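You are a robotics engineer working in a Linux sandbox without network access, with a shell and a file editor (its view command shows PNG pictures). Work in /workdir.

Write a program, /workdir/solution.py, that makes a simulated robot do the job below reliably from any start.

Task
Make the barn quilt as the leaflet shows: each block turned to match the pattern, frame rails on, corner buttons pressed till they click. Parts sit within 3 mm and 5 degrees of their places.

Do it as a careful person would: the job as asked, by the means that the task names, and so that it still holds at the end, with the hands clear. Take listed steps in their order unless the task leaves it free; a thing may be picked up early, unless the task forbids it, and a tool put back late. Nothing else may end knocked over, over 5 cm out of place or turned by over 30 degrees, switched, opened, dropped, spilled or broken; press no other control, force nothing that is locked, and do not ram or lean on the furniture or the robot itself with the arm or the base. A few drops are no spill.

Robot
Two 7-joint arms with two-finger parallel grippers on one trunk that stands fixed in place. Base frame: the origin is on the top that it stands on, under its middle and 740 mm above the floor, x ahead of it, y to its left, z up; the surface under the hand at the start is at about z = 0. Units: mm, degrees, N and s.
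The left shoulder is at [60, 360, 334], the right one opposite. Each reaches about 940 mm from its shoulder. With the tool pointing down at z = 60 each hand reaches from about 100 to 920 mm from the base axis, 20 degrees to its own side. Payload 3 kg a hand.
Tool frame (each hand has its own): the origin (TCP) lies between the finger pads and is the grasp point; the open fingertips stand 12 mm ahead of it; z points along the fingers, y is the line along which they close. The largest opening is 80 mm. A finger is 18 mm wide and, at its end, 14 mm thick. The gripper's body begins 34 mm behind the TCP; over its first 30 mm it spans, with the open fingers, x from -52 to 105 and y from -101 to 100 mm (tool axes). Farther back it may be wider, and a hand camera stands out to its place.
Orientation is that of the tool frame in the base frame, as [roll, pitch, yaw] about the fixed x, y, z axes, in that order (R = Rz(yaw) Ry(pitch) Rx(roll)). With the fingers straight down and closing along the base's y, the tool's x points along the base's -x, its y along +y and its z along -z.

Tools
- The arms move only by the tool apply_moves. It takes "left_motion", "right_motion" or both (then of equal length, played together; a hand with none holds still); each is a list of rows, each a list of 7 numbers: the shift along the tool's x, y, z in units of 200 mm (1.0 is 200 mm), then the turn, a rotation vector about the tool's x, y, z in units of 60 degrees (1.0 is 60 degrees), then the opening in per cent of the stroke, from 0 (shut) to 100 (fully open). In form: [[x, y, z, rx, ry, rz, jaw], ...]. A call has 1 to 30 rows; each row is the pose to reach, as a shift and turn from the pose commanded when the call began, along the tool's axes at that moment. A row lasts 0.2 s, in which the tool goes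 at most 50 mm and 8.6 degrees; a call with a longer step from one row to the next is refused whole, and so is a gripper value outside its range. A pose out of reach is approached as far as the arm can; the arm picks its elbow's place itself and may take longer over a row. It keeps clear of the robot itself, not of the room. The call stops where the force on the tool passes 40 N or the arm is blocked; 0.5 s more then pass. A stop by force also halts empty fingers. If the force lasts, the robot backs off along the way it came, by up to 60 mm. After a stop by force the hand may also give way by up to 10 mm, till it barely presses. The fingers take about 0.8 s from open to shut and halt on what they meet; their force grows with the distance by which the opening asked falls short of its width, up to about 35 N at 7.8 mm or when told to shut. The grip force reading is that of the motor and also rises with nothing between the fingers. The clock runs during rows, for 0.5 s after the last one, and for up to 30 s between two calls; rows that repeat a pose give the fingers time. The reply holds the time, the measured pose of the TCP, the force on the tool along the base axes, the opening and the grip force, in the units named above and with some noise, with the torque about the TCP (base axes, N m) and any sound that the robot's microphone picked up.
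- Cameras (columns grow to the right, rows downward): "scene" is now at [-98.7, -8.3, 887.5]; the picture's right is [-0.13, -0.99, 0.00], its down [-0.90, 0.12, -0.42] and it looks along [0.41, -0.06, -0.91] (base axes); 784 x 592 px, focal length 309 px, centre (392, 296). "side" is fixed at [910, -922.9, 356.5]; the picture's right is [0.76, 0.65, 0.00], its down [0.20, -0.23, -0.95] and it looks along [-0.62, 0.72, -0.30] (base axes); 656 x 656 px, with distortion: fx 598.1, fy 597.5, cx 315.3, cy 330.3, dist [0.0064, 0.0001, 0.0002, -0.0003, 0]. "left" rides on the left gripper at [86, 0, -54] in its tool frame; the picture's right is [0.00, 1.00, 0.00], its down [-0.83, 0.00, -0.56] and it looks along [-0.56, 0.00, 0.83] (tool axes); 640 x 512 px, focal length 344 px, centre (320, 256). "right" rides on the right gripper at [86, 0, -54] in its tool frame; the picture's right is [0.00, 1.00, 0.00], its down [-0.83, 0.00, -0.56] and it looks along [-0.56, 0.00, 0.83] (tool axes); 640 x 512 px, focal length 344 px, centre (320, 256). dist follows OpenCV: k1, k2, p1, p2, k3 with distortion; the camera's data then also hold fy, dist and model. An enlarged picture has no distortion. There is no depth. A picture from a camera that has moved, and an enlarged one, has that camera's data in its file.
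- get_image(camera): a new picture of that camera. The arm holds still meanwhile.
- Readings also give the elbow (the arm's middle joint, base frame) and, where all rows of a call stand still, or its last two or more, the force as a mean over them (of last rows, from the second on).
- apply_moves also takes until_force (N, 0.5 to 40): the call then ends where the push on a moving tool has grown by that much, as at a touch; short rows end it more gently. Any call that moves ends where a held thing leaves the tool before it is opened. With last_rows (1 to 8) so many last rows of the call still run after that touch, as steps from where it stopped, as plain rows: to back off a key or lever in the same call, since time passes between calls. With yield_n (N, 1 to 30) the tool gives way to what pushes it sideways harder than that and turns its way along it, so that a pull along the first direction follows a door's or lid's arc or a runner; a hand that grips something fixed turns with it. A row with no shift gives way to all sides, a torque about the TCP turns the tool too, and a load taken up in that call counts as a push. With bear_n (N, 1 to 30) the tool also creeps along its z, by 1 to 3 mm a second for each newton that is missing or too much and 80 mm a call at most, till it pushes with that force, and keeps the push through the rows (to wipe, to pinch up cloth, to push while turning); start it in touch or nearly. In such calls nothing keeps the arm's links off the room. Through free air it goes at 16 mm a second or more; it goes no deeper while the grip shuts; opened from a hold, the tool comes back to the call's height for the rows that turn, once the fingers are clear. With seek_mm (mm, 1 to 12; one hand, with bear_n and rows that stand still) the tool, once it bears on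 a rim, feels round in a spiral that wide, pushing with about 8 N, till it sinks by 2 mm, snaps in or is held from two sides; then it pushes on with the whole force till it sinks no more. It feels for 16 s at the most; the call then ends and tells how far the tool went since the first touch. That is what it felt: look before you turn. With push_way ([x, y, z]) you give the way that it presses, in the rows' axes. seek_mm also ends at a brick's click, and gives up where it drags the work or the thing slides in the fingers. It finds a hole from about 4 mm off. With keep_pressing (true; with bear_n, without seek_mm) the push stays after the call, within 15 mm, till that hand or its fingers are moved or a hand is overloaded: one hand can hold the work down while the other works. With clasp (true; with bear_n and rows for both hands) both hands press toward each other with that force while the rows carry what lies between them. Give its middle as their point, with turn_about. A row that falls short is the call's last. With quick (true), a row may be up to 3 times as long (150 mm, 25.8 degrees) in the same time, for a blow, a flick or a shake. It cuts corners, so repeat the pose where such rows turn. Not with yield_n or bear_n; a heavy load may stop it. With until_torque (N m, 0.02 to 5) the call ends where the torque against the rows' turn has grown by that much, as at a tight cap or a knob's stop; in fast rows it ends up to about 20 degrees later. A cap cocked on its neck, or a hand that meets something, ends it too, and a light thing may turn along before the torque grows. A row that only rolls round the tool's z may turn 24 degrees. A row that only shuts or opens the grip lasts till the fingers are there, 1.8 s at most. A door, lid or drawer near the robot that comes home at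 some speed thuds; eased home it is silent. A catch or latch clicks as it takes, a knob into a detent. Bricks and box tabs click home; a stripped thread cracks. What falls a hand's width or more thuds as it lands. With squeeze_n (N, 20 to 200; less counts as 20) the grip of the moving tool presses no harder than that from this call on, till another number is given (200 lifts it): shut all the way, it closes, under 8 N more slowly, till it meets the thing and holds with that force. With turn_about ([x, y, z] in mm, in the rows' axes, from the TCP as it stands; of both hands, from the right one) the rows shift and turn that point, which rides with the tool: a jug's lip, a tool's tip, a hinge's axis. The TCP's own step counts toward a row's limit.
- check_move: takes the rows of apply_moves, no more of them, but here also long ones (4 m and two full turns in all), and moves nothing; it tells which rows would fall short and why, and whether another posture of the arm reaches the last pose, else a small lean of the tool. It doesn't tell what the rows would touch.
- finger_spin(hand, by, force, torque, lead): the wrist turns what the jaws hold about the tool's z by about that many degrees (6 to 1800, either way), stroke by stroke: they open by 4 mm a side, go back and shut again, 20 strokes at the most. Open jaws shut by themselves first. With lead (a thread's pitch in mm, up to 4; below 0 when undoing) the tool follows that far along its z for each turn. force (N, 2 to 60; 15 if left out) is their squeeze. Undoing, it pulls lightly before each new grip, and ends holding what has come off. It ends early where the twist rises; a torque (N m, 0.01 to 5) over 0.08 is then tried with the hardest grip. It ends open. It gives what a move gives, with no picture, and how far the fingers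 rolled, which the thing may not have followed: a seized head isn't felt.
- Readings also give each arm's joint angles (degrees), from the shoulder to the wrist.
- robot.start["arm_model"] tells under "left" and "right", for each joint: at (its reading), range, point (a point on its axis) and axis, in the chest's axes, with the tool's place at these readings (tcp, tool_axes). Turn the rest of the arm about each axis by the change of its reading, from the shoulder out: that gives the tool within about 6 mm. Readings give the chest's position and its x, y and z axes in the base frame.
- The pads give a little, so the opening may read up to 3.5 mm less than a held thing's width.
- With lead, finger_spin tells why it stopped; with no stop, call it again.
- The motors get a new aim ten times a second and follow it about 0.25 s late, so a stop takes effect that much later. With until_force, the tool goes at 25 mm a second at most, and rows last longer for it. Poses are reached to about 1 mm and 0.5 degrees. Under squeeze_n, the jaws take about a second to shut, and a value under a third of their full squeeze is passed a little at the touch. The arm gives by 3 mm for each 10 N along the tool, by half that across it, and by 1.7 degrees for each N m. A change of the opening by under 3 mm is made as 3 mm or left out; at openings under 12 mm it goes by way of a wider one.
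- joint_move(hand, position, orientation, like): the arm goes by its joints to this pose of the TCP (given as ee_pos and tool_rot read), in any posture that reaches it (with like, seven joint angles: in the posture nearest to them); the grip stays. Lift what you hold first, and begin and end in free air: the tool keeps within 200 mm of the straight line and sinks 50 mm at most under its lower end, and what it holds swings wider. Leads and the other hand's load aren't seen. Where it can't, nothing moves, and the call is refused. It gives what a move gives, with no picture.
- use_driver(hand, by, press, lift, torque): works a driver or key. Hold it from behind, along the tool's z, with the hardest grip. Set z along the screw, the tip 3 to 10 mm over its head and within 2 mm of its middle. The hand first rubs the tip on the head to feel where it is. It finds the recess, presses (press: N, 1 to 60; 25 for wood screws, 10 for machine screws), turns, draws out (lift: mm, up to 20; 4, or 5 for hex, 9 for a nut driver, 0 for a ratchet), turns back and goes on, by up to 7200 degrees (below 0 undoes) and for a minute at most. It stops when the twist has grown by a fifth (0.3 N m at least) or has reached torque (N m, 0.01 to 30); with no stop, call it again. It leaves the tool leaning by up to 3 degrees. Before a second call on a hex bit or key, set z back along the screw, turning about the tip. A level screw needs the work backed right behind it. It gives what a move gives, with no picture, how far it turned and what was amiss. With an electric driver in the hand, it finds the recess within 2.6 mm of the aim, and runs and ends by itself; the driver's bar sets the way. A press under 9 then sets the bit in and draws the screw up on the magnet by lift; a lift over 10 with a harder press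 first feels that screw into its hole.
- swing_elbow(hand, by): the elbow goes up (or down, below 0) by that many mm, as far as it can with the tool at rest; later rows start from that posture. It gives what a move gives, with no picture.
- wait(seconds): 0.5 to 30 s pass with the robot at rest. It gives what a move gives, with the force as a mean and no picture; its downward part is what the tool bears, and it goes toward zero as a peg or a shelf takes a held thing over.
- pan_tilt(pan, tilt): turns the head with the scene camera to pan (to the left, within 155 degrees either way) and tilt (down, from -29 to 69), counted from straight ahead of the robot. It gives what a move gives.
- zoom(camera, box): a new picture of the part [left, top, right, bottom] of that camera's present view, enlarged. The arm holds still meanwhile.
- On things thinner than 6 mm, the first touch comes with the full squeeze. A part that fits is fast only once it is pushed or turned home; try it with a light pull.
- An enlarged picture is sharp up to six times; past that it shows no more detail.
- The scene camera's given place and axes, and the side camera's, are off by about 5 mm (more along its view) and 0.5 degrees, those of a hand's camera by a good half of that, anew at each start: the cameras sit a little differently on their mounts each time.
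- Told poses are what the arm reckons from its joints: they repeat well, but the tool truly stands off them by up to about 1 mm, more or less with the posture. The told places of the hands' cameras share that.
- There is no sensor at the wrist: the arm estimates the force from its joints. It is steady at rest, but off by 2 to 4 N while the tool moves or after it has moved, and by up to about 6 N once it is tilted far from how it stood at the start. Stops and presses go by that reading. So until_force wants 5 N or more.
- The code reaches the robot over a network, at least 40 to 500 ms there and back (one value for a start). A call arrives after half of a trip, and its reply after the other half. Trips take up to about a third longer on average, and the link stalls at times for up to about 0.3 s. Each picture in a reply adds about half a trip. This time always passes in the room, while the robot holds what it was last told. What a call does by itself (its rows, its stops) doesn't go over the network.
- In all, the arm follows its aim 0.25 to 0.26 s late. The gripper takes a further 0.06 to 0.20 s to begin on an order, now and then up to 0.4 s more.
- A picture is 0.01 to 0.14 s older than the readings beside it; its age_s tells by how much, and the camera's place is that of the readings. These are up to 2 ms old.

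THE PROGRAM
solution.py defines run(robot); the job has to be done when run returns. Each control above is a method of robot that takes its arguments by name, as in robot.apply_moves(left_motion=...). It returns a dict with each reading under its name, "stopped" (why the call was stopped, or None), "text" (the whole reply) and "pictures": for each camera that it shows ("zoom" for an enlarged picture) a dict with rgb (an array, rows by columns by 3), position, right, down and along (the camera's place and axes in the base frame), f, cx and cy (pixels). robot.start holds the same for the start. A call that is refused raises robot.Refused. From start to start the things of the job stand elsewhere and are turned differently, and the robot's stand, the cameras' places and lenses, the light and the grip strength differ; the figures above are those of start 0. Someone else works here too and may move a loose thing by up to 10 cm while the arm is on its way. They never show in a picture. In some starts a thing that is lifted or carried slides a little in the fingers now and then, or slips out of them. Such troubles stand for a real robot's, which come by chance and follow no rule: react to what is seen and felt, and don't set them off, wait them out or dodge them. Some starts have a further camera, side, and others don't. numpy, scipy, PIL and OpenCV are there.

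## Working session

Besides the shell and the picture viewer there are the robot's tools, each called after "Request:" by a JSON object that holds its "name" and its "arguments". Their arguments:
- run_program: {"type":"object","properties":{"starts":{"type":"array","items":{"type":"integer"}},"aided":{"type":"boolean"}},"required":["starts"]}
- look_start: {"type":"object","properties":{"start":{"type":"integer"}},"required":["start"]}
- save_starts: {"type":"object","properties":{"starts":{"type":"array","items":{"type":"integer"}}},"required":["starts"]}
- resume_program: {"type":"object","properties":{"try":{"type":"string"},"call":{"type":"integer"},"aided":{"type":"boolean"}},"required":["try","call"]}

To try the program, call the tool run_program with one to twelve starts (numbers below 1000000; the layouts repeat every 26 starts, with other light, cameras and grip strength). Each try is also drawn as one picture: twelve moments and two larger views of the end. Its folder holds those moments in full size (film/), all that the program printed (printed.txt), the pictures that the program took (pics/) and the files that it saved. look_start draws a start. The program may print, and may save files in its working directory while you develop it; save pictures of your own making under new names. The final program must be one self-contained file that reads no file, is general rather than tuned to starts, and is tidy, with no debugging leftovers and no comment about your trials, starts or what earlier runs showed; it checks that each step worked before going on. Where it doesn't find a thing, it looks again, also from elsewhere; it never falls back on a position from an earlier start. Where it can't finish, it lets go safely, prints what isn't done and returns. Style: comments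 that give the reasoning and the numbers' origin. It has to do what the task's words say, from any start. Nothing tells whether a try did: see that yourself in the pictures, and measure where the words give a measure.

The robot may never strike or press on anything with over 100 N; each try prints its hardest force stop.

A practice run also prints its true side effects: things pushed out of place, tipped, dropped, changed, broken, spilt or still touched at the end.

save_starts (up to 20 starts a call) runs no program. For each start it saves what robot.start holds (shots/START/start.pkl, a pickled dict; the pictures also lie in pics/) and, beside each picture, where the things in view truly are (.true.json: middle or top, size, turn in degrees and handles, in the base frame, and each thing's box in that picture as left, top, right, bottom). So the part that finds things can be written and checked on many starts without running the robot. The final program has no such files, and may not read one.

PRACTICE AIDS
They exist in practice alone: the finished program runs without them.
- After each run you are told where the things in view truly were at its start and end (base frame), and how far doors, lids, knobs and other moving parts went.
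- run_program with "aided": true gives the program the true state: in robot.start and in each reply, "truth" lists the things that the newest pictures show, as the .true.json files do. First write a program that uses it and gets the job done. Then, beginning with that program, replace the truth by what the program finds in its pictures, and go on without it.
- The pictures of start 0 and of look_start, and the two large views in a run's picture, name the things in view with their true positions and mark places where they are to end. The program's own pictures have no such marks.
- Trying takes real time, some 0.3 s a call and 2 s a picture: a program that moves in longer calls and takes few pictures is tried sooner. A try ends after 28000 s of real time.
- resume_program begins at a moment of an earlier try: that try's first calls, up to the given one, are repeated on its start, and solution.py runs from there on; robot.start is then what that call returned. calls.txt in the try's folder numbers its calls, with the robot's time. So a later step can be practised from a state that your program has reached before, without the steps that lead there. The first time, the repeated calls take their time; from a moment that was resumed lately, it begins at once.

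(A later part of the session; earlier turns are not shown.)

View /workdir/start0/pics/000_scene.png

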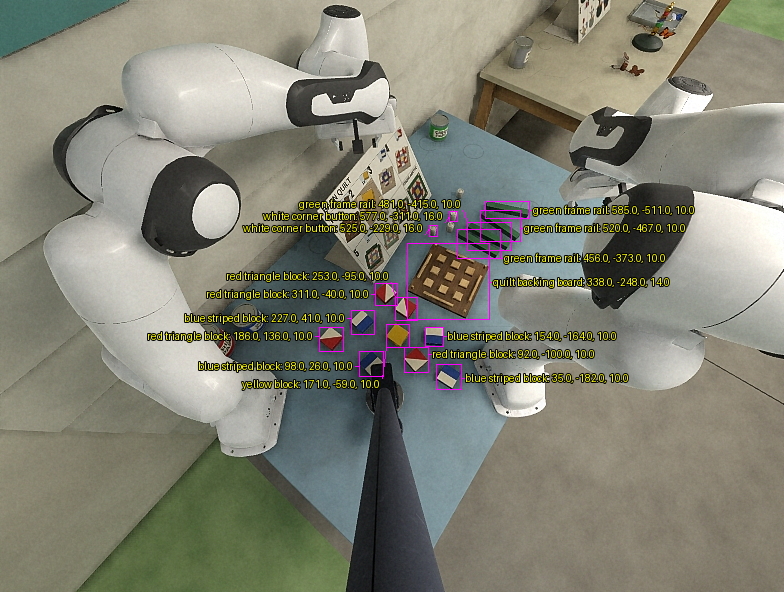

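```bash
cd /workdir; cat dev/lay.py dev/t_det.py dev/t_room.py; cat solution.py; ls runs/005_start0 runs/005_start0/pics | head -60; cat shots/0/pics/*scene.true.json | head -c 2500
```

```text
import pickle,json,numpy as np,cv2
def things(i):
    s=pickle.load(open(f'/workdir/shots/{i}/start.pkl','rb'))
    th={}
    for c in s['pictures']:
        for t in json.load(open(f'/workdir/shots/{i}/pics/000_{c}.true.json'))['things']:
            th[(t['name'],tuple(t['centre']))]=t
    return list(th.values())
if __name__=='__main__':
    ims=[]
    k=0.33
    for i in range(26):
        im=np.full((290,390,3),255,np.uint8)
        P=lambda x,y:(int(170-y*k),int(250-x*k))
        for y in (360,-360):
            cv2.circle(im,P(60,y),int(90*k),(150,150,150),-1); cv2.circle(im,P(60,y),int(271*k),(200,200,200),1);cv2.circle(im,P(60,y),int(790*k),(200,200,200),1)
        cv2.circle(im,P(0,0),int(50*k),(0,0,0),-1)
        out=[]
        for t in things(i):
            c=np.array(t['centre'][:2]);a=np.radians(t['yaw']);R=np.array([[np.cos(a),-np.sin(a)],[np.sin(a),np.cos(a)]])
            pts=[P(*(c+R@(np.array(t['size'][:2])/2*s))) for s in ([1,1],[1,-1],[-1,-1],[-1,1])]
            col={'q':(30,80,140),'y':(0,200,220),'b':(255,0,0),'r':(0,0,255),'g':(0,140,0),'w':(100,100,100)}[t['name'][0]]
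            cv2.fillPoly(im,[np.array(pts)],col)
            if t['name'][0] in 'qg': out.append((t['name'][0],int(np.hypot(*(c-[60,-360]))),int(np.hypot(*(c-[60,360])))))
        print(i,out)
        cv2.putText(im,str(i),(5,20),0,0.7,(0,0,0),2); cv2.rectangle(im,(0,0),(389,289),(0,0,0))
        ims.append(im)
    while len(ims)%5: ims.append(ims[0]*0)
    cv2.imwrite('dev/a.png',np.vstack([np.hstack(ims[k:k+5]) for k in range(0,len(ims),5)]))
exec(open('/workdir/dev/load.py').read())
NAME={'yellow block':CENTRE,'blue striped block':STRIPED,'red triangle block':TRIANGLE,'green frame rail':RAIL,'white corner button':BUTTON}
def detect(v,room,board):
    v.hide(apply(room.leaflet,LEAFLET_SOLID));fit=find_board(v,board,room.area(90))
    w=v.without([apply(fit.T,s) for s in board.solids()] if fit else []);out=[]
    for k in STEPS:
        if k is BUTTON: w=w.without([p.corners() for p in out])
        out+=[Part(k,T) for T in find_parts(w,k,room.area(15))]
    return fit,out
def report(tag,fit,parts,truth):
    e=[]
    for t in truth:
        if t['name'] in NAME:
            c=[p for p in parts if p.kind is NAME[t['name']] and gap(p.T,shift(*t['centre']))<25]
            if c: e.append([*(c[0].T[:2,3]-t['centre'][:2]),wrap(yaw_of(c[0].T)-t['yaw'],90) if not c[0].kind.round else 0])
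    e=np.array(e) if e else np.zeros((1,3))
    print(tag,[sum(p.kind is k for p in parts) for k in STEPS],'matched',len(e),'mean',e.mean(0),'maxdev',abs(e-e.mean(0)).max(0),'board',fit and (fit.T[:3,3]-truth[0]['centre']+[0,0,14],round(fit.share,2)))
def show(v,fit,parts):
    im=canvas(v)
    for p in parts:
        draw(im,v,p.corners())
        if p.kind.patch is not None: draw(im,v,apply(p.T,p.kind.patch),(0,255,0))
    if fit: draw(im,v,apply(fit.T,SLAB),(0,255,255))
    return im
if __name__=='__main__':
  ims=[]
  for i in (0,1,2,4,5,6,7,8,9,10,11,12):
    cam=Camera();d=pickle.load(open(f'runs/008_start{i}/full.pkl','rb'));v=View(d['pic'],cam);hide_robot(v,postures(d['r']));room=Room(v)
    for n in ('zl','zr'):
        d=pickle.load(open(f'runs/008_start{i}/{n}.pkl','rb'));t0=time.time();v=View(d['pic'],cam);hide_robot(v,postures(d['r']))
        fit,parts=detect(v,room,Board(np.eye(4)));report(f'{i}{n} {time.time()-t0:.1f}s',fit,parts,d['truth']);ims.append(show(v,fit,parts))
  sheet(ims[:12],4,sc=.6)
  cam=Camera();d=pickle.load(open(f'runs/008_start0/full.pkl','rb'));v=View(d['pic'],cam);hide_robot(v,postures(d['r']));room=Room(v)
  def hv(n,cam):
      d=pickle.load(open(f'runs/005_start0/{n}.pkl','rb'));v=View(d['pic'],cam);hide_robot(v,postures(d['r']),'right');hide_fingers(v,d['r']['right_width']);return v,d
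  for names in (['board0','board1','board2','board3','board4'],['board2','board3'],['board1','board3'],['board0','board2','board4']):
      cam=Camera();b=Board(flat(345,-240,-33));ok=calibrate(cam,[hv(n,cam)[0] for n in names],b)
      s=step_of(cam.mount);print(ok,s[:3],np.degrees(s[3:]),b.T[:3,3],yaw_of(b.T),[ (Fit(hv(n,cam)[0],b.T,b.outlines(),doubt([3,3,3],[1,1,2])).T[:3,3]-b.T[:3,3]) for n in ('board0','board1','board2','board3','board4')])
  cam=Camera();b=Board(flat(345,-240,-33));calibrate(cam,[hv(n,cam)[0] for n in ['board0','board1','board2','board3','board4']],b);pickle.dump(cam.__dict__,open('dev/cam0.pkl','wb'))
  ims=[]
  for n in 'board0 board2 board3 board4 block_over block_near block_grip rail_over rail_near button_over button_near button_held'.split():
      t0=time.time();v,d=hv(n,cam);fit,parts=detect(v,room,b);report(f'{n} {time.time()-t0:.1f}s',fit,parts,d['truth']);ims.append(show(v,fit,parts))
  sheet(ims,4,'dev/b.png',.73)
exec(open('/workdir/dev/load.py').read())
ims=[];pat=[];rooms={}
for i in range(30):
    s=pickle.load(open(f'shots/{i}/start.pkl','rb'));t0=time.time();v=View(s['pictures']['scene'],Camera());hide_robot(v,postures(s));raw=v.without([])
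    r=Room(v);rooms[i]=dict(r.__dict__)
    L=inverse(r.table)@r.leaflet
    print(i,r.table[:2,3].round(),round(yaw_of(r.table),1),r.half.round(),r.leaflet[:2,3].round(),round(yaw_of(L),1),round(r.half[0]-L[0,3]),round(L[1,3]),len(r.clutter),round(time.time()-t0,2))
    im=canvas(raw);draw(im,v,apply(r.leaflet,LEAFLET_SOLID));draw(im,v,np.c_[r.area(),np.zeros(4)],(0,255,255))
    for u in v.pixels(v.local(r.clutter*[1,1,0])): cv2.circle(im,tuple(np.int32(u)),2,(0,0,255),-1)
    ims.append(im[40:460,120:660])
    G=apply(r.leaflet,(np.linspace(.5,0,120)[:,None,None]*SLOPE+np.linspace(-90,-215,104)[None,:,None]*np.array([0,1,0])).reshape(-1,3)).reshape(120,104,3)
    u=v.pixels(v.local(G)).astype(np.float32);pat.append(cv2.remap(s['pictures']['scene']['rgb'][:,:,::-1].copy(),u[...,0],u[...,1],cv2.INTER_CUBIC))
sheet(ims[:12],4,sc=.85);sheet(pat,10,'dev/b.png',1.5);pickle.dump(rooms,open('dev/rooms.pkl','wb'))
import numpy as np, cv2, pickle, time
from scipy.spatial.transform import Rotation as Rot
def pose(p,R):
    T=np.eye(4);T[:3,:3]=R;T[:3,3]=p;return T
def down(yaw,tilt=0,roll=0):
    return (Rot.from_euler('z',yaw,degrees=True)*Rot.from_matrix(np.diag([-1.,1,-1]))*Rot.from_euler('yx',[tilt,roll],degrees=True)).as_matrix()
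def tp(r,h): return pose(r[h+'_ee_pos'],Rot.from_euler('xyz',r[h+'_tool_rot'],degrees=True).as_matrix())
class X:
    def __init__(s,robot):
        s.robot=robot;s.r=robot.start;s.cmd={h:tp(s.r,h) for h in('left','right')};s.jaw={'left':100,'right':100};s.log=[]
    def rows(s,h,Ts,step=45,ang=8,jaw=None):
        T0=s.cmd[h];a=T0;out=[]
        if jaw is None: jaw=s.jaw[h]
        for b in Ts:
            rv=Rot.from_matrix(a[:3,:3].T@b[:3,:3]).as_rotvec()
            n=int(max(1,np.ceil(np.linalg.norm(b[:3,3]-a[:3,3])/step),np.ceil(np.degrees(np.linalg.norm(rv))/ang)))
            for k in range(1,n+1):
                T=pose(a[:3,3]+(b[:3,3]-a[:3,3])*k/n,a[:3,:3]@Rot.from_rotvec(rv*k/n).as_matrix())
                D=np.linalg.inv(T0)@T
                out.append([*(D[:3,3]/200),*(Rot.from_matrix(D[:3,:3]).as_rotvec(degrees=True)/60),jaw])
            a=b
        return [[float(v) for v in r] for r in out]
    def go(s,h,*Ts,jaw=None,step=45,**kw):
        if jaw is not None: s.jaw[h]=jaw
        rows=s.rows(h,Ts,step=step)
        if len(rows)>30:
            r=rows[27];T=s.cmd[h]@pose(np.array(r[:3])*200,Rot.from_rotvec(np.array(r[3:6])*60,degrees=True).as_matrix())
            s.go(h,T,step=step);return s.go(h,Ts[-1],step=step,**kw)
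        s.r=s.robot.apply_moves(**{h+'_motion':rows},**kw)
        s.cmd[h]=Ts[-1] if not s.r['stopped'] else tp(s.r,h)
        print(h,'go',np.round(Ts[-1][:3,3],1),'->',s.r[h+'_ee_pos'],s.r[h+'_tool_rot'],s.r[h+'_joint angles'],s.r[h+'_contact_force'],s.r[h+'_width'],s.r['stopped'],s.r['time_s'])
        return s.r
    def check(s,h,*Ts):
        return s.robot.check_move(**{h+'_motion':s.rows(h,Ts,step=1e4,ang=90)})
    def jm(s,h,T,like=None):
        kw={} if like is None else {'like':[float(v) for v in like]}
        s.r=s.robot.joint_move(hand=h,position=[float(v) for v in T[:3,3]],orientation=[float(v) for v in Rot.from_matrix(T[:3,:3]).as_euler('xyz',degrees=True)],**kw)
        s.cmd[h]=T
        print(h,'jm',np.round(T[:3,3],1),'->',s.r[h+'_ee_pos'],s.r[h+'_tool_rot'],s.r[h+'_joint angles'],s.r['stopped'],s.r['time_s'])
        return s.r
    def snap(s,cam,name,box=None):
        r=s.robot.get_image(camera=cam) if box is None else s.robot.zoom(camera=cam,box=box)
        p=dict(r['pictures'][cam if box is None else 'zoom'])
        pickle.dump({'pic':p,'r':{k:v for k,v in s.r.items() if k!='pictures'},'truth':r.get('truth')},open(name+'.pkl','wb'))
        cv2.imwrite(name+'.png',p['rgb'][:,:,::-1]);return p
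import numpy as np
SIDE={'left':1,'right':-1}
def to_p(h,q):
    q=np.radians(np.asarray(q,float)); s=-SIDE[h]
    return q*np.array([s,1,s,-1,s,-1,s])+np.radians([0,0,0,0,0,180,45])
DH=[(0,333,0),(0,0,-90),(0,316,90),(82.5,0,90),(-82.5,384,-90),(0,0,90),(88,0,90)]
def frames(h,q):
    p=to_p(h,q);T=np.eye(4);T[:3,3]=[60,360*SIDE[h],1];out=[T]
    for (a,d,al),t in zip(DH,p):
        ca,sa=np.cos(np.radians(al)),np.sin(np.radians(al));c,s=np.cos(t),np.sin(t)
        T=T@np.array([[c,-s,0,a],[s*ca,c*ca,-sa,-d*sa],[s*sa,c*sa,ca,d*ca],[0,0,0,1]]);out.append(T)
    t=np.radians(135);c,s=np.cos(t),np.sin(t)
    out.append(T@np.array([[c,-s,0,0],[s,c,0,0],[0,0,1,207],[0,0,0,1]]))
    return out
def run(robot):
    x=X(robot);t0=time.time();print(t0)
    def jq(h,q):
        try: x.jm(h,frames(h,q)[-1],q)
        except robot.Refused as e: print('refused',q,e)
    x.snap('scene','first')
    T=x.cmd['left'].copy();T[2,3]=380
    x.go('left',T,pose([400,180,400],down(-25)))
    jq('left',[25,-55,0,150,0,85,25])
    T=x.cmd['right'].copy();T[2,3]=380
    x.go('right',T)
    for q in ([-60,-30,0,140,0,70,-45],[-140,-30,0,140,0,70,-45]): jq('right',q)
    x.r=robot.pan_tilt(pan=-15,tilt=66)
    p=x.snap('scene','full')
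    def box(c,w):
        d=np.array([*c,0])-p['position'];z=d@p['along'];u=p['cx']+p['f']*(d@p['right'])/z;v=p['cy']+p['f']*(d@p['down'])/z;w=w*p['f']/z
        return [int(u-w),int(v-w*.755),int(u+w),int(v+w*.755)]
    x.snap('scene','zl',box((260,30),380))
    x.snap('scene','zr',box((370,-380),380))
    print(time.time(),time.time()-t0)
runs/005_start0:
block_full.pkl
block_full.png
block_grip.pkl
block_grip.png
block_held.pkl
block_held.png
block_held2.pkl
block_held2.png
block_near.pkl
block_near.png
block_over.pkl
block_over.png
block_under.pkl
block_under.png
board0.pkl
board0.png
board1.pkl
board1.png
board2.pkl
board2.png
board3.pkl
board3.png
board4.pkl
board4.png
boardz0.pkl
boardz0.png
boardz1.pkl
boardz1.png
button_full.pkl
button_full.png
button_grip.pkl
button_grip.png
button_held.pkl
button_held.png
button_held2.pkl
button_held2.png
button_near.pkl
button_near.png
button_over.pkl
button_over.png
button_under.pkl
button_under.png
calls.txt
film
film.png
pics
printed.txt
rail_full.pkl
rail_full.png
rail_grip.pkl
rail_grip.png
rail_held.pkl
rail_held.png
rail_held2.pkl
rail_held2.png
rail_near.pkl
rail_near.png
rail_over.pkl
rail_over.png
{"time_s": 0.0, "things": [{"name": "quilt backing board", "centre": [338.0, -248.0, 14.0], "size": [200.0, 200.0, 28.0], "yaw": -35.0, "tilt": 0, "foot_top_z": [0.0, 28.0], "box": [407, 243, 489, 319]}, {"name": "yellow block", "centre": [171.0, -59.0, 10.0], "size": [49.0, 49.0, 20.0], "yaw": -43.0, "tilt": 0, "foot_top_z": [0.0, 20.0], "box": [386, 324, 409, 347]}, {"name": "blue striped block", "centre": [154.0, -164.0, 10.0], "size": [49.0, 49.0, 20.0], "yaw": 79.0, "tilt": 0, "foot_top_z": [0.0, 20.0], "box": [425, 327, 443, 346]}, {"name": "blue striped block", "centre": [98.0, 26.0, 10.0], "size": [49.0, 49.0, 20.0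], "yaw": -53.0, "tilt": 0, "foot_top_z": [0.0, 20.0], "box": [359, 351, 383, 376]}, {"name": "blue striped block", "centre": [227.0, 41.0, 10.0], "size": [49.0, 49.0, 20.0], "yaw": 130.0, "tilt": 0, "foot_top_z": [0.0, 20.0], "box": [351, 310, 374, 334]}, {"name": "blue striped block", "centre": [35.0, -182.0, 10.0], "size": [49.0, 49.0, 20.0], "yaw": -131.0, "tilt": 0, "foot_top_z": [0.0, 20.0], "box": [436, 364, 461, 389]}, {"name": "red triangle block", "centre": [186.0, 136.0, 10.0], "size": [49.0, 49.0, 20.0], "yaw": 135.0, "tilt": 0, "foot_top_z": [0.0, 20.0], "box": [319, 327, 343, 351]}, {"name": "red triangle block", "centre": [92.0, -100.0, 10.0], "size": [49.0, 49.0, 20.0], "yaw": -58.0, "tilt": 0, "foot_top_z": [0.0, 20.0], "box": [404, 347, 428, 372]}, {"name": "red triangle block", "centre": [253.0, -95.0, 10.0], "size": [49.0, 49.0, 20.0], "yaw": -133.0, "tilt": 0, "foot_top_z": [0.0, 20.0], "box": [395, 297, 417, 320]}, {"name": "red triangle block", "centre": [311.0, -40.0, 10.0], "size": [49.0, 49.0, 20.0], "yaw": 36.0, "tilt": 0, "foot_top_z": [0.0, 20.0], "box": [375, 283, 397, 305]}, {"name": "green frame rail", "centre": [456.0, -373.0, 10.0], "size": [149.0, 24.0, 20.0], "yaw": 47.0, "tilt": 0, "foot_top_z": [0.0, 20.0], "box": [457, 229, 500, 258]}, {"name": "green frame rail", "centre": [481.0, -415.0, 10.0], "size": [149.0, 24.0, 20.0], "yaw": 48.0, "tilt": 0, "foot_top_z": [0.0, 20.0], "box": [467, 222, 511, 250]}, {"name": "green frame rail", "centre": [520.0, -467.0, 10.0], "size": [149.0, 24.0, 20.0], "yaw": 39.0, "tilt": 0, "foot_top_z": [0.0, 20.0], "box": [480, 210, 520, 241]}, {"name": "green frame rail", "centre": [585.0, -511.0, 10.0], "size": [149.0, 24.0, 20.0], "yaw": 67.0, "tilt": 0, "foot_top_z": [0.0, 20.0], "box": [485, 201, 529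, 218]}, {"name": "white corner button", "centre": [525.0, -229.0, 1
```

```bash
cd /workdir; cat > dev/t4.py <<'E'
exec(open('/workdir/dev/load.py').read())
d=pickle.load(open('runs/008_start0/full.pkl','rb'));z=pickle.load(open('runs/008_start0/zl.pkl','rb'))
for p in (d['pic'],z['pic']): print({k:(v.shape if k=='rgb' else np.round(v,3) if not isinstance(v,str) else v) for k,v in p.items()})
print(list(d['r'].keys()))
for n in 'board0 board1 board2 board3 board4 block_over block_near block_held rail_held button_held'.split():
    d=pickle.load(open(f'runs/005_start0/{n}.pkl','rb'));r=d['r'];p=d['pic']
    T=pose(r['right_ee_pos'],Rotation.from_euler('xyz',r['right_tool_rot'],degrees=True).as_matrix())
    v=View(p,Camera());C=inverse(T)@v.told;s=step_of(inverse(CAMERA)@C)
    print(n,T[:3,3],round(float(heading(T))),round(lean_of(T@FINGERS_DOWN)),round(np.linalg.norm(v.told[:3,3]-[338,-248,12])),C[:3,3],np.degrees(s[3:]),step_of(inverse(T)@tool_at('right',postures(r)['right']))[:3])
print(r['text'])
E
python dev/t4.py; cat runs/005_start0/calls.txt | cut -c1-150 | head -20
```

```text
{'position': array([-101. ,  -15.8,  886.8]), 'right': array([-0.26, -0.97,  0.  ]), 'down': array([-0.88,  0.24, -0.41]), 'along': array([ 0.39, -0.11, -0.91]), 'f': np.float64(309.2), 'cx': np.float64(392.0), 'cy': np.float64(296.0), 'age_s': np.float64(0.045), 'rgb': (592, 784, 3)}
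{'position': array([-101. ,  -15.8,  886.8]), 'right': array([-0.26, -0.97,  0.  ]), 'down': array([-0.88,  0.24, -0.41]), 'along': array([ 0.39, -0.11, -0.91]), 'f': np.float64(973.4), 'cx': np.float64(535.3), 'cy': np.float64(240.9), 'age_s': np.float64(0.052), 'rgb': (592, 784, 3)}
['stopped', 'text', 'time_s', 'left_ee_pos', 'left_tool_rot', 'left_contact_force', 'left_moment', 'left_width', 'left_grip_force', 'left_joint angles', 'left_elbow', 'right_ee_pos', 'right_tool_rot', 'right_contact_force', 'right_moment', 'right_width', 'right_grip_force', 'right_joint angles', 'right_elbow', 'chest position', 'chest axes', 'head pan, tilt', 'truth']
board0 [ 399.1 -250.5  149.7] 0 0 193 [ 86.     0.27 -53.95] [-0.28  0.21  0.1 ] [-0.42  0.31 -0.21]
board1 [ 370.  -200.   120.2] 55 10 177 [ 86.66  -0.23 -54.04] [-0.32 -0.06  0.16] [0.46 0.41 0.35]
board2 [ 400.1 -290.3  169.7] -35 0 212 [ 85.82  -0.21 -54.35] [-0.28  0.    0.05] [ 0.28  0.13 -0.06]
board3 [ 299.9 -189.5  149.8] 120 0 193 [ 86.64  -0.31 -54.15] [-0.19  0.01 -0.08] [-0.16 -0.39 -0.24]
board4 [ 419.9 -230.5  199.9] 20 30 280 [ 85.99  -0.08 -54.18] [-0.27  0.09 -0.16] [ 0.26 -0.48  0.52]
block_over [252.4 -95.3 140.3] 47 0 249 [ 85.58  -0.8  -53.85] [-0.17  0.18  0.1 ] [ 0.08 -0.15 -0.13]
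block_near [253.  -94.6  52.1] 47 0 194 [ 86.24  -0.57 -54.05] [-0.23 -0.    0.  ] [0.41 0.07 0.1 ]
block_held [252.3 -94.7 140.4] 47 0 250 [ 86.03  -0.14 -54.4 ] [-0.25 -0.03 -0.01] [0.29 0.06 0.3 ]
rail_held [ 584.7 -510.3  139.6] 67 0 442 [ 86.01  -0.39 -54.1 ] [-0.2  -0.08 -0.01] [-0.85  0.41  0.44]
button_held [ 576.5 -310.4  139.6] 30 0 267 [ 85.55  -0.34 -54.1 ] [-0.2  -0.05 -0.  ] [ 0.18 -0.16  0.22]
time_s: 61.6
left_ee_pos: [400.3, 119.1, 330.1]
left_tool_rot: [180.0, -0.2, 150.0]
left_contact_force: [0.5, -0.1, -1.2]
left_moment: [0.14, 0.11, -0.03]
left_width: 80.1
left_grip_force: 0.1
left_joint angles: [33.4, -22.4, 1.8, 142.3, 0.8, 60.3, 4.7]
left_elbow: [21.9, 382.0, 658.1]
right_ee_pos: [576.5, -310.4, 139.6]
right_tool_rot: [179.8, 0.0, -150.1]
right_contact_force: [-0.4, -0.3, 0.4]
right_moment: [0.11, -0.09, 0.03]
right_width: 0.0
right_grip_force: 27.3
right_joint angles: [0.1, 13.2, 5.2, 133.7, -1.9, 33.3, -23.1]
right_elbow: [212.1, -351.9, 623.0]
right joints allow a turn about the tool's z of: [150.0, -220.0]
chest position: [-0.1, -0.2, 333.9]
chest axes: [[1.0, 0.0, 0.0], [0.0, 1.0, 0.0], [0.0, 0.0, 1.0]]
head pan, tilt: [-7.7, 65.3]
1 2.7 s apply_moves
2 5.0 s apply_moves
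3 5.3 s get_image
4 5.8 s zoom
5 6.2 s zoom
6 8.6 s apply_moves
7 8.8 s get_image
8 12.1 s apply_moves
9 12.4 s get_image
10 17.4 s apply_moves
11 17.6 s get_image
12 21.1 s apply_moves
13 21.4 s get_image
14 24.0 s apply_moves
15 24.2 s get_image
16 25.6 s apply_moves
17 25.8 s get_image
18 27.0 s apply_moves
19 28.3 s apply_moves
20 28.6 s get_image
```

```bash
cd /workdir; python - <<'E'
import re
def sub(f,a,b,n=1):
    s=open(f).read();assert s.count(a)>=1,(f,a);open(f,'w').write(s.replace(a,b))
sub('src/c_arm.py','turn(1, -34) @','turn(1, -34.2) @')
sub('src/b_kit.py','np.r_[circle(half[0], 1, height - 2), circle(half[0] - 1, 0, height - 1)]','np.r_[circle(half[0], 1.5, height - 2), circle(half[0] - 1.7, 0, height)]')
sub('src/b_kit.py','(12.0, 12.0), 31.0, 30','(12.0, 12.0), 32.0, 30')
sub('src/b_kit.py','''    def __init__(self, kind, T, close_up=False):
        self.kind, self.T, self.close_up = kind, T, close_up

    def corners(self):
        return apply(self.T, self.kind.corners)
''','''    """A loose part; blur is the size in mm of a pixel of the picture that it was measured in."""

    def __init__(self, kind, T, blur=0.0):
        self.kind, self.T, self.blur = kind, T, blur

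    def corners(self):
        return apply(self.T, self.kind.corners)
''')
sub('src/b_kit.py','''        self.foot = self._rim(0.0, -2.0)
''','''        self.foot = self._rim(0.0, -2.0)
        self.turns = turn(2, np.arange(0.0, 360, period))
''')
sub('src/a_base.py','''def lattice(*axes):''','''def angle_between(A, B):
    return np.degrees(np.linalg.norm(step_of(inverse(A) @ B)[3:]))


def levelled(T, z=0.0):
    return flat(*T[:2, 3], yaw_of(T), z)


def footprint(points):
    return cv2.convexHull(np.float32(points[:, :2]))


def overlap(points, others):
    """The area of the table that two convex solids both cover."""
    return cv2.intersectConvexConvex(footprint(points), footprint(others))[0]


def lattice(*axes):''')
sub('src/c_arm.py','''def tool_pose(position''','''def hand_points(opening):
    """The fingers and, with 3 mm to spare, the underside of the gripper."""
    return np.r_[finger_points(opening), HAND_UNDERSIDE + [0, 0, 3]]


def tool_pose(position''')
sub('src/c_arm.py','angle=8.0','angle=8.0')
E
cat > src/f_plan.py <<'E'


# ------------------------------------------------------------------------------------ motion

HOVER = 30.0          # this far above a grasp the fingertips clear even an upright button
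FREE_AIR = 55.0       # moves by the joints keep the whole hand above this height
MOVING, WRIST = BALL_LINK >= 2, BALL_LINK >= 6
SHOULDER, LIMB = (BALL_LINK >= 1) & (BALL_LINK <= 3), (BALL_LINK >= 3) & (BALL_LINK <= 7)
BASE_CENTRES = np.vstack([BALL_CENTRE[BALL_LINK == 0] + [*at, 0] for at in SHOULDERS.values()])
BASE_RADII = np.tile(BALL_RADIUS[BALL_LINK == 0], 2)
# The robot's own check lets the hand camera come 12 mm nearer to a base than its ball would.
KEPT_OFF = (BALL_RADIUS - 12 * (np.arange(len(BALL_RADIUS)) == CAMERA_BALL))[WRIST]
OPEN_HAND = hand_points(STROKE)
JOINT_EFFORT = np.array([1, 1, 1, 1, 0.6, 0.6, 0.3])


class Ground:
    """The heights of what lies on the table, on a 1 mm grid; each thing is grown by 2 mm."""
    CORNER, SIZE = np.array([-800, -1200]), np.array([2100, 2400])

    def __init__(self, solids):
        self.heights, self.top = np.zeros(self.SIZE, np.uint8), 0
        for points in sorted(solids, key=lambda points: points[:, 2].max()):
            hull = cv2.convexHull(self.cells(points)[:, ::-1].copy())
            self.top = int(round(points[:, 2].max()))
            cv2.fillConvexPoly(self.heights, hull, self.top)
            cv2.polylines(self.heights, [hull], True, self.top, 3)

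    def cells(self, points):
        return np.clip(np.rint(points[..., :2] - self.CORNER), 0, self.SIZE - 1).astype(np.int32)

    def headroom(self, T, points):
        """How far the lowest of the points stays above the ground, at each of the poses T."""
        points = apply(T, points)
        i, j = np.moveaxis(self.cells(points), -1, 0)
        return (points[..., 2] - self.heights[i, j]).min(-1)


class Motion:
    """Where one arm can go while the other stands in a given posture.  A load is a set of points
    in the tool frame: the fingers and what they hold."""

    def __init__(self, hand, room, other_posture, refused):
        self.hand, self.room, self.refused = hand, room, refused
        frames = link_frames(OTHER[hand], other_posture)
        self.other = np.r_[ball_centres(frames), [frames[8, :3, 3]]], np.r_[BALL_RADIUS, 50]

    def clearance(self, q, load):
        """What is left of the least margin of postures q; the margins cover the model's errors."""
        frames = link_frames(self.hand, q)
        balls, tool = ball_centres(frames), frames[..., 8, :, :]
        moving, wrist, load = balls[..., MOVING, :], balls[..., WRIST, :], apply(tool, load)
        gaps = [np.minimum(self.room.clearance(moving), ball_gaps(moving, *self.other) - 18) - BALL_RADIUS[MOVING],
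                ball_gaps(wrist, balls[..., SHOULDER, :], BALL_RADIUS[SHOULDER]) - BALL_RADIUS[WRIST] - 12,
                balls[..., LIMB, 2] - BALL_RADIUS[LIMB] - 45,
                np.minimum(self.room.clearance(load), ball_gaps(load, BASE_CENTRES, BASE_RADII) - 3)]
        for at in SHOULDERS.values():
            gaps.append(outside(np.linalg.norm(wrist[..., :2] - at, axis=-1) - BASE_RADIUS, wrist[..., 2] - BASE_TOP) - KEPT_OFF)
        for T in self.refused:      # poses that the robot could not take, with 10 degrees as 20 mm
            gaps.append(np.linalg.norm((tool - T)[..., :3, :] * [80, 80, 80, 1], axis=(-1, -2))[..., None] - 20)
        return np.concatenate(gaps, -1).min(-1)

    def solve(self, goals, load):
        """A posture for each goal pose, and its awkwardness (infinite where there is none)."""
        postures, costs = np.zeros((len(goals), 7)), np.full(len(goals), np.inf)
        for swing in (0, 45, -45):
            todo = np.flatnonzero(costs > 3)
            if len(todo):
                q, arrived = reach(self.hand, first_guess(self.hand, goals[todo], swing), goals[todo], 25)
                clearance = self.clearance(q, load)
                slack = np.minimum(q - LOWEST, HIGHEST - q).min(1)
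                cost = abs(swing) / 30 + np.maximum(15 - clearance, 0) / 5 + np.maximum(6 - slack, 0) / 2
                better = arrived & (clearance > 0) & (cost < costs[todo])
                postures[todo[better]], costs[todo[better]] = q[better], cost[better]
        return postures, costs

    def follow(self, q, paths, load):
        """The first of these paths of poses that the arm can follow from posture q, and its
        posture at the end; or None.  Where it starts inside a margin, it may go no deeper."""
        least = min(0, self.clearance(q, load) - 2)
        length = max(map(len, paths))
        poses = np.array([path + path[-1:] * (length - len(path)) for path in paths])
        alive, postures = np.arange(len(paths)), np.tile(q, (len(paths), 1))
        for k in range(length):
            moved, arrived = reach(self.hand, postures, poses[alive, k], 6)
            good = arrived & (np.abs(moved - postures).max(1) < 25) & (self.clearance(moved, load) > least)
            alive, postures = alive[good], moved[good]
            if not len(alive):
                return None
        return paths[alive[0]], postures[0]

    def polar(self, T):
        x, y = T[:2, 3] - SHOULDERS[self.hand]
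        return np.hypot(x, y), np.degrees(np.arctan2(y, x))

    def way_out(self, q, T, load):
        """From a pose near the table up into free air, slanting off where the way up is barred."""
        outward = turn(2, self.polar(T)[1])
        ends = [(0, 0, 100), (50, 0, 80), (100, 0, 65), (-70, 0, 65), (0, 70, 65), (0, -70, 65)]
        return self.follow(q, [along(T, [shift(z=HOVER) @ T, shift(*outward[:3, :3] @ end) @ T]) for end in ends], load)

    def arc(self, A, toward, spin):
        """From pose A round the arm's axis to above another pose; the wrist turns by spin."""
        (r0, a0), (r1, a1) = self.polar(A), self.polar(toward)
        count = int(max(np.hypot(r1 - r0, np.radians(a1 - a0) * max(r0, r1)) / 38, abs(a1 - a0 + spin) / 7.5)) + 1
        share = np.arange(1, count + 1) / count
        poses = turn(2, share * (a1 - a0 + spin)) @ pose((0, 0, A[2, 3]), A[:3, :3])
        azimuth = turn(2, a0 + share * (a1 - a0))
        poses[:, :2, 3] = SHOULDERS[self.hand] + (r0 + share * (r1 - r0))[:, None] * azimuth[:, :2, 0]
        return list(poses)

    def carry(self, q, start, A, B, end, load):
        """Up from start to A, level to B and down to end: directly, or else with the turn of the
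        wrist made at some point in the open.  Gives what follow gives."""
        spin = wrap(heading(B) - heading(A) - self.polar(B)[1] + self.polar(A)[1])
        spin += 360 * np.round((q[6] - spin) / 360)      # the way round that the last joint allows
        middle = (A[:3, 3] + B[:3, 3]) / 2
        vias = [shift(*middle + offset) for offset in lattice(*[(0, 130, -130, 260, -260)] * 2, [0])]
        vias = sorted((V for V in vias if 260 < self.polar(V)[0] < 680), key=lambda V: gap(A, V) + gap(V, B))
        detours = []
        for via in vias[:10]:
            way = self.arc(A, via, 0)
            way += self.arc(way[-1], via, spin)
            detours.append(way + self.arc(way[-1], B, 0))
        for ways in ([self.arc(A, B, spin)], detours):
            found = ways and self.follow(q, [between(start, A) + way + between(B, end) for way in ways], load)
            if found:
                return found
        return None

    def in_free_air(self, q):
        """The clearance of postures for a move by the joints with an open hand."""
        lowest = apply(tool_at(self.hand, q), OPEN_HAND)[..., 2].min(-1)
        return np.minimum(self.clearance(q, finger_points(STROKE)[::4]), lowest - FREE_AIR)

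    def route(self, start, goal):
        """Postures that lead from start to goal by straight moves of the joints, or None."""
        least = min(0, self.in_free_air(np.array([start, goal])).min() - 2)

        def passable(A, B):
            A, B = np.broadcast_arrays(A, B)
            shares = np.linspace(0, 1, 3 + int((np.abs(B - A) * JOINT_EFFORT).max() / 3))
            return self.in_free_air(A[:, None] + shares[:, None] * (B - A)[:, None]).min(1) > least

        def effort(A, B):
            return np.linalg.norm((B - A) * JOINT_EFFORT, axis=-1)

        if passable(start[None], goal)[0]:
            return [goal]
        # Stops on the way are drawn from postures with the arm pulled up and the fingers down.
        random = np.random.default_rng(0)
        stops = start + random.uniform(0, 1, (300, 7)) * (goal - start)
        stops[:, 0] += random.normal(0, 25, 300)
        stops[:, [1, 3]] = random.uniform((-70, -165), (25, -70), (300, 2))
        stops[:, 5] = np.maximum(stops[:, 1] - stops[:, 3], 70)
        stops = np.clip(stops, LOWEST, HIGHEST)
        stops = stops[self.in_free_air(stops) > 15]
        stops = stops[np.argsort(effort(start, stops) + effort(stops, goal))[:70]]
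        if not len(stops):
            return None
        early, late = passable(start, stops), passable(stops, goal)
        if (early & late).any():
            return [stops[np.argmax(early & late)], goal]
        pairs = sorted(itertools.product(stops[early], stops[late]),
                       key=lambda p: effort(start, p[0]) + effort(*p) + effort(p[1], goal))[:150]
        return next(([a, b, goal] for a, b in pairs if passable(a[None], b)[0]), None)

    def viewpoints(self, target, distance):
        """Postures that show a point a little above the middle of the picture, where the fingers
        don't cover it, with the yaw of each; the least awkward come first."""
        poses = np.array([tool_pose((0, 0, 0), yaw, tilt) for tilt in (10, 30) for yaw in range(0, 360, 20)])
        poses[:, :3, 3] = target - apply(poses @ CAMERA, distance * np.array([[0, -0.1, 1]]))[:, 0]
        postures, costs = self.solve(poses, OPEN_HAND)
        costs += np.repeat([0, 0.5], len(poses) // 2)
        return [(postures[k], heading(poses[k])) for k in np.argsort(costs, kind="stable") if costs[k] < np.inf]


# ------------------------------------------------------------------------------------ grasps

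def grasp_pose(x, y, tip_height, yaw, tilt):
    """The tool over a point with the lowest corner of its fingers at a given height."""
    drop = FINGERTIP * np.cos(np.radians(tilt)) + FINGER_HALF * abs(np.sin(np.radians(tilt)))
    return tool_pose((x, y, tip_height + drop), yaw, tilt)


def part_grasps(kind, aside):
    """Tool poses in a part's frame, each with a cost that grows with its oddness.

    On the board a finger ends up over a neighbour, so the depth of the grip is how far the part
    must drop when let go.  With 11.5 mm it is already between its neighbours, and it can still
    slide some way in the fingers.  To set a part aside, odder grasps will do."""
    depth = 14.0 if kind.round else 11.5
    yaws = range(0, 360, 30 if kind.round else 180 if kind is RAIL else 90)
    offsets = [0] if kind.round else [0, 10, -10] if kind is not RAIL else [0, 18, -18, 35, -35] + [58, -58] * aside
    tilts = {0: 0, 15: 1, -12: 2, 30: 3, **({42: 5} if aside else {})}
    for yaw, offset, tilt, shallow in itertools.product(yaws, offsets, tilts, (0, 4.5)):
        x, y, _ = turn(2, yaw)[:3, 0] * offset
        cost = tilts[tilt] + 4 * abs(offset) / kind.half[0] + 1.2 * shallow
        yield grasp_pose(x, y, kind.height - depth + shallow, yaw, tilt), cost


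def stud_grasps():
    """The board is slid by a stud, best by the middle one; the fingertips stay 2 mm above it."""
    for x, y, yaw, tilt in itertools.product(*[(0, PITCH, -PITCH)] * 2, range(0, 360, 90), (0, 15, 30)):
        yield grasp_pose(x, y, BOARD_TOP + 2, yaw, tilt), tilt / 15 + np.hypot(x, y) / 20


def release_lift(ground, tools, width):
    """How far above these poses the hand must stop so that it can open 1 mm above the ground."""
    return np.maximum(1 - np.minimum(*(ground.headroom(tools, hand_points(width + k)) for k in (0, 10))), 0)


def load_of(kind, grasp):
    return np.r_[finger_points(2 * kind.half[1] + 10)[::2], apply(inverse(grasp), kind.foot)]


class Plan:
    """How one hand takes a thing and where it brings it.  grasp is the tool in the thing's frame,
    entry the posture in free air from which the hand comes down, way the poses with the thing."""

    def __init__(self, hand, thing, grasp, opening, entry, goal, way):
        self.hand, self.thing, self.grasp, self.opening = hand, thing, grasp, opening
        self.entry, self.goal, self.way = entry, goal, way
        self.place = None


def picks(motion, ground, T, width, grasps, plays=(20, 12, 7)):
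    """Those grasps of a thing at T that have room and reach: (cost, grasp, opening, posture)."""
    poses, costs = (np.array(column) for column in zip(*grasps))
    fits = np.array([ground.headroom(T @ poses, hand_points(width + play)) > 0.5 for play in plays])
    keep = np.flatnonzero(fits.any(0))
    postures, awkward = motion.solve(T @ poses[keep], finger_points(width + plays[0])[::2])
    narrow = fits.argmax(0)
    return [(costs[k] + extra + 2 * narrow[k], poses[k], width + plays[narrow[k]], q)
            for k, q, extra in zip(keep, postures, awkward) if extra < np.inf]


def carry_way(motion, ground, q, kind, T, grasp, goal):
    """The way of a part from T to its release over goal, and the last posture; or None.  It is
    carried just above the tallest thing on the table, so that a slip is a short fall."""
    height = max(ground.top, QUILT_TOP) + 18
    end = goal @ grasp
    end = shift(z=release_lift(ground, end, 2 * kind.half[1])) @ end
    return motion.carry(q, T @ grasp, levelled(T, height) @ grasp, levelled(goal, height) @ grasp, end, load_of(kind, grasp))


def plan_transfer(motion, ground, parts, goals, aside, posture):
    """The simplest way to bring one of these parts (all of a kind) to one of the goals, which are
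    (pose, cost, place), for an arm that now stands in a given posture; or None."""
    kind = parts[0].kind
    width = 2 * kind.half[1]
    takes = [(cost + np.linalg.norm((q - posture) * JOINT_EFFORT) / 100, part, grasp, opening, q) for part in parts
             for cost, grasp, opening, q in picks(motion, ground, part.T, width, part_grasps(kind, aside))]
    pairs = sorted(itertools.product(takes, goals), key=lambda pair: pair[0][0] + pair[1][1])
    tries = 0
    for first in range(0, min(len(pairs), 6000), 400):
        batch = pairs[first:first + 400]
        ends = np.array([goal[0] @ take[2] for take, goal in batch])
        lifts = release_lift(ground, ends, width)
        ends[:, 2, 3] += lifts
        postures, costs = motion.solve(ends, finger_points(width + 10)[::2])
        costs[lifts > (0.5 if aside else 13.5)] = np.inf
        costs += [take[0] + goal[1] + np.linalg.norm((q - take[4]) * JOINT_EFFORT) / 100 for (take, goal), q in zip(batch, postures)]
        for k in np.argsort(costs + lifts / 6)[:min(12, np.isfinite(costs).sum())]:
            (_, part, grasp, opening, q), (goal, _, place) = batch[k]
            entry = motion.way_out(q, part.T @ grasp, finger_points(opening)[::2])
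            way = entry and carry_way(motion, ground, q, kind, part.T, grasp, goal)
            if way and motion.way_out(way[1], way[0][-1], finger_points(width + 10)[::2]):
                plan = Plan(motion.hand, part, grasp, opening, entry[1], goal, way[0])
                plan.place = place
                return plan
            tries += 1
        if tries > 40:
            break
    return None


def serves(motion, T, places):
    """Whether the arm has an easy grasp for each of these places of a board at T."""
    for kind in reversed(STEPS):      # the outer places are the first to be out of reach
        wanted = [place.on_board for place in places if place.kind is kind]
        easy = np.array([grasp for grasp, cost in part_grasps(kind, False) if cost < (0.5 if kind.round else 2.1)])
        if wanted:
            ends = shift(z=12) @ T @ np.array(wanted)[:, None] @ easy
            costs = motion.solve(ends.reshape(-1, 4, 4), finger_points(2 * kind.half[1] + 10)[::2])[1]
            if (costs.reshape(len(wanted), -1).min(1) > 3).any():
                return False
    return True


def plan_slide(motion, ground, board, goal):
    """How to slide the bare board to a goal by one of its studs; or None.  The studs stand 24 mm
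    apart, which leaves a finger 5 mm on each side."""
    takes = picks(motion, ground, board.T, 2 * STUD_HALF, stud_grasps(), plays=(10,))
    for _, grasp, opening, q in sorted(takes, key=lambda take: take[0])[:15]:
        load = finger_points(opening)[::2]
        entry = motion.way_out(q, board.T @ grasp, load)
        way = entry and motion.follow(q, [[T @ grasp for T in between(board.T, goal, 15, 4)]], load)
        if way and motion.way_out(way[1], way[0][-1], load):
            return Plan(motion.hand, board, grasp, opening, entry[1], goal, way[0])
    return None
E
cat > dev/world.py <<'E'
# true layouts for the offline work
import sys;sys.path.insert(0,'/workdir/dev')
from lay import things
NAME={'yellow block':CENTRE,'blue striped block':STRIPED,'red triangle block':TRIANGLE,'green frame rail':RAIL,'white corner button':BUTTON}
ROOMS=pickle.load(open('/workdir/dev/rooms.pkl','rb'))
def room_of(i):
    r=Room.__new__(Room);r.__dict__.update(ROOMS[i]);r.clutter=np.zeros((0,3));return r
def layout(i,seed=0):
    th=things(i);rng=np.random.default_rng(seed+i)
    b=[t for t in th if t['name'][0]=='q'][0];board=Board(flat(*b['centre'][:2],b['yaw']))
    parts=[Part(NAME[t['name']],flat(*t['centre'][:2],t['yaw']+(90*rng.integers(4) if NAME[t['name']] is not RAIL else 0))) for t in th if t['name'] in NAME]
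    room=room_of(i)
    while sum(p.kind is BUTTON for p in parts)<4:
        bs=[p for p in parts if p.kind is BUTTON];c=bs[rng.integers(len(bs))].T[:2,3]+rng.uniform(-110,110,2);n=Part(BUTTON,flat(*c,0));big=apply(n.T,circle(35,0))
        if all(overlap(big,s)==0 for s in [p.corners() for p in parts]+[apply(board.T,SLAB)]) and room.clearance(np.array([[*c,20]]))[0]>40 and np.hypot(*(c-[60,-360]))>170: parts.append(n)
    return room,board,parts
E
cat > dev/t5.py <<'E'
exec(open('/workdir/dev/load.py').read());exec(open('/workdir/dev/world.py').read())
PARK={'left':np.array([-25,-55,0,-150,0,95,20.]),'right':np.array([-150,-10,0,-125,0,115,0.])}
for i in range(26):
    room,board,parts=layout(i);t0=time.time()
    M={h:Motion(h,room,PARK[OTHER[h]],[]) for h in PARK}
    ok=serves(M['right'],board.T,board.places);t1=time.time()
    g=Ground([apply(board.T,s) for s in board.solids()]+[p.corners() for p in parts])
    out=''
    for p in parts:
        r=[min([t[0] for t in picks(M[h],g,p.T,2*p.kind.half[1],part_grasps(p.kind,a))],default=np.inf) for h,a in(('right',False),('right',True),('left',True))]
        out+=' '+p.kind.name[0]+('%.0f'%r[0] if r[0]<99 else 'S%.0f'%r[1] if r[1]<99 else 'L%.0f'%r[2] if r[2]<99 else '!!(%d,%d)'%tuple(p.T[:2,3]))
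    print(i,int(M['right'].polar(board.T)[0]),ok,'%.1f %.1f'%(t1-t0,time.time()-t1),out)
E
python dev/t5.py
```

```text
0 299 False 0.0 1.6  y0 b1 bS7 b0 b3 r0 r2 r0 r0 f2 f2 f0 f0 c0 c0 c0 c0
1 344 False 0.0 1.4  y0 b2 b6 b0 b3 r0 r3 r1 r0 f0 f11 f4 f0 c0 c0 c0 c0
2 241 False 0.0 1.4  y0 b2 b0 b0 b3 r0 r0 r0 r0 f0 f1 f0 f1 c0 c0 c0 c0
3 302 False 0.0 1.6  y0 b0 b0 b0 b!!(124,247) r0 r2 r0 r0 f2 f2 f3 f6 c1 c0 c0 c0
4 325 False 0.0 1.4  y0 b0 b0 b0 b3 r0 r0 r0 r0 f1 f1 f2 f0 c0 c0 c0 c0
5 266 False 0.0 1.9  y0 b0 bS7 b0 b2 r0 r7 r1 r0 f0 f0 f1 f0 c0 c0 c0 c0
6 246 False 0.0 1.5  y0 b2 b0 b0 b0 r0 r0 r0 r0 f2 f7 f4 f2 c0 c1 c0 c0
7 347 True 0.1 1.4  y0 b1 b0 b0 bS9 r0 r1 r0 r0 f1 f5 f2 f0 c0 c0 c1 c0
8 267 False 0.0 1.4  y0 b4 b8 b0 b3 r0 r2 r1 r0 f1 f0 f0 f0 c3 c0 c0 c0
9 344 False 0.0 1.4  y0 b7 bS7 bS9 b2 r4 r3 r1 r!!(296,19) f0 f3 f3 f0 c0 c0 c0 c0
10 240 False 0.0 1.6  y0 b0 b0 b0 b0 r1 r1 r0 r1 f2 f8 f0 f1 c0 c0 c0 c1
11 227 False 0.0 1.5  y0 b1 b0 b1 b5 r0 r0 r0 r0 f2 f3 f1 f0 c0 c0 c1 c1
12 273 False 0.0 1.4  y0 b0 b8 b0 b0 r0 r3 r1 r0 f0 f0 f0 f0 c0 c0 c0 c0
13 265 False 0.0 1.7  y4 b2 bS7 b0 b2 r0 r3 r1 r0 f0 f0 f0 f0 c0 c0 c0 c0
14 343 True 0.1 1.6  y0 b6 b11 b0 b2 r1 r0 r0 r0 f0 f0 f0 f0 c0 c0 c2 cS8
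15 248 False 0.0 1.5  y0 b3 b0 b0 b1 r0 r1 r0 r0 f6 f5 f3 f4 c2 c1 c1 c0
16 346 False 0.0 1.7  y0 b4 bS7 b0 b4 r0 r13 r1 r0 f0 f0 f0 f0 c0 c0 c0 c0
17 310 False 0.0 1.7  y0 b0 b0 b3 b!!(137,253) r0 r0 r0 r0 f0 f4 f0 f1 c0 c1 c0 c0
18 346 True 0.1 2.5  y0 b5 b0 b0 b!!(83,238) r0 r0 r0 r0 f4 f0 f1 f1 c1 c0 c1 c1
19 264 False 0.0 2.1  y0 b2 bS7 b0 b2 r0 r3 r1 r0 f0 f3 f1 f0 c0 c0 c0 c0
20 355 False 0.0 1.6  y0 b4 b8 b0 b0 r0 r3 r1 r0 f0 f0 f0 f0 c0 c0 c0 c0
21 208 False 0.1 2.7  y0 b2 b0 b0 b1 r0 r11 r0 r0 f3 f1 f0 f0 c1 c0 c0 c0
22 258 False 0.0 2.2  y0 b0 b0 b0 b0 r0 r5 r0 r0 f4 f0 f1 f2 c2 c0 c0 c0
23 276 False 0.0 1.6  y2 b1 bS7 b0 b0 r0 r6 r0 r0 f1 f0 f0 f0 c0 c0 c0 c0
24 247 False 0.1 2.0  y0 b0 b0 b0 b0 r1 r0 r0 r0 f2 f1 f0 f1 c1 c1 c0 c1
25 287 False 0.0 1.6  y0 b5 b4 b0 b1 r0 r1 r0 r0 f0 f0 f1 f0 c0 c0 c0 c2
```

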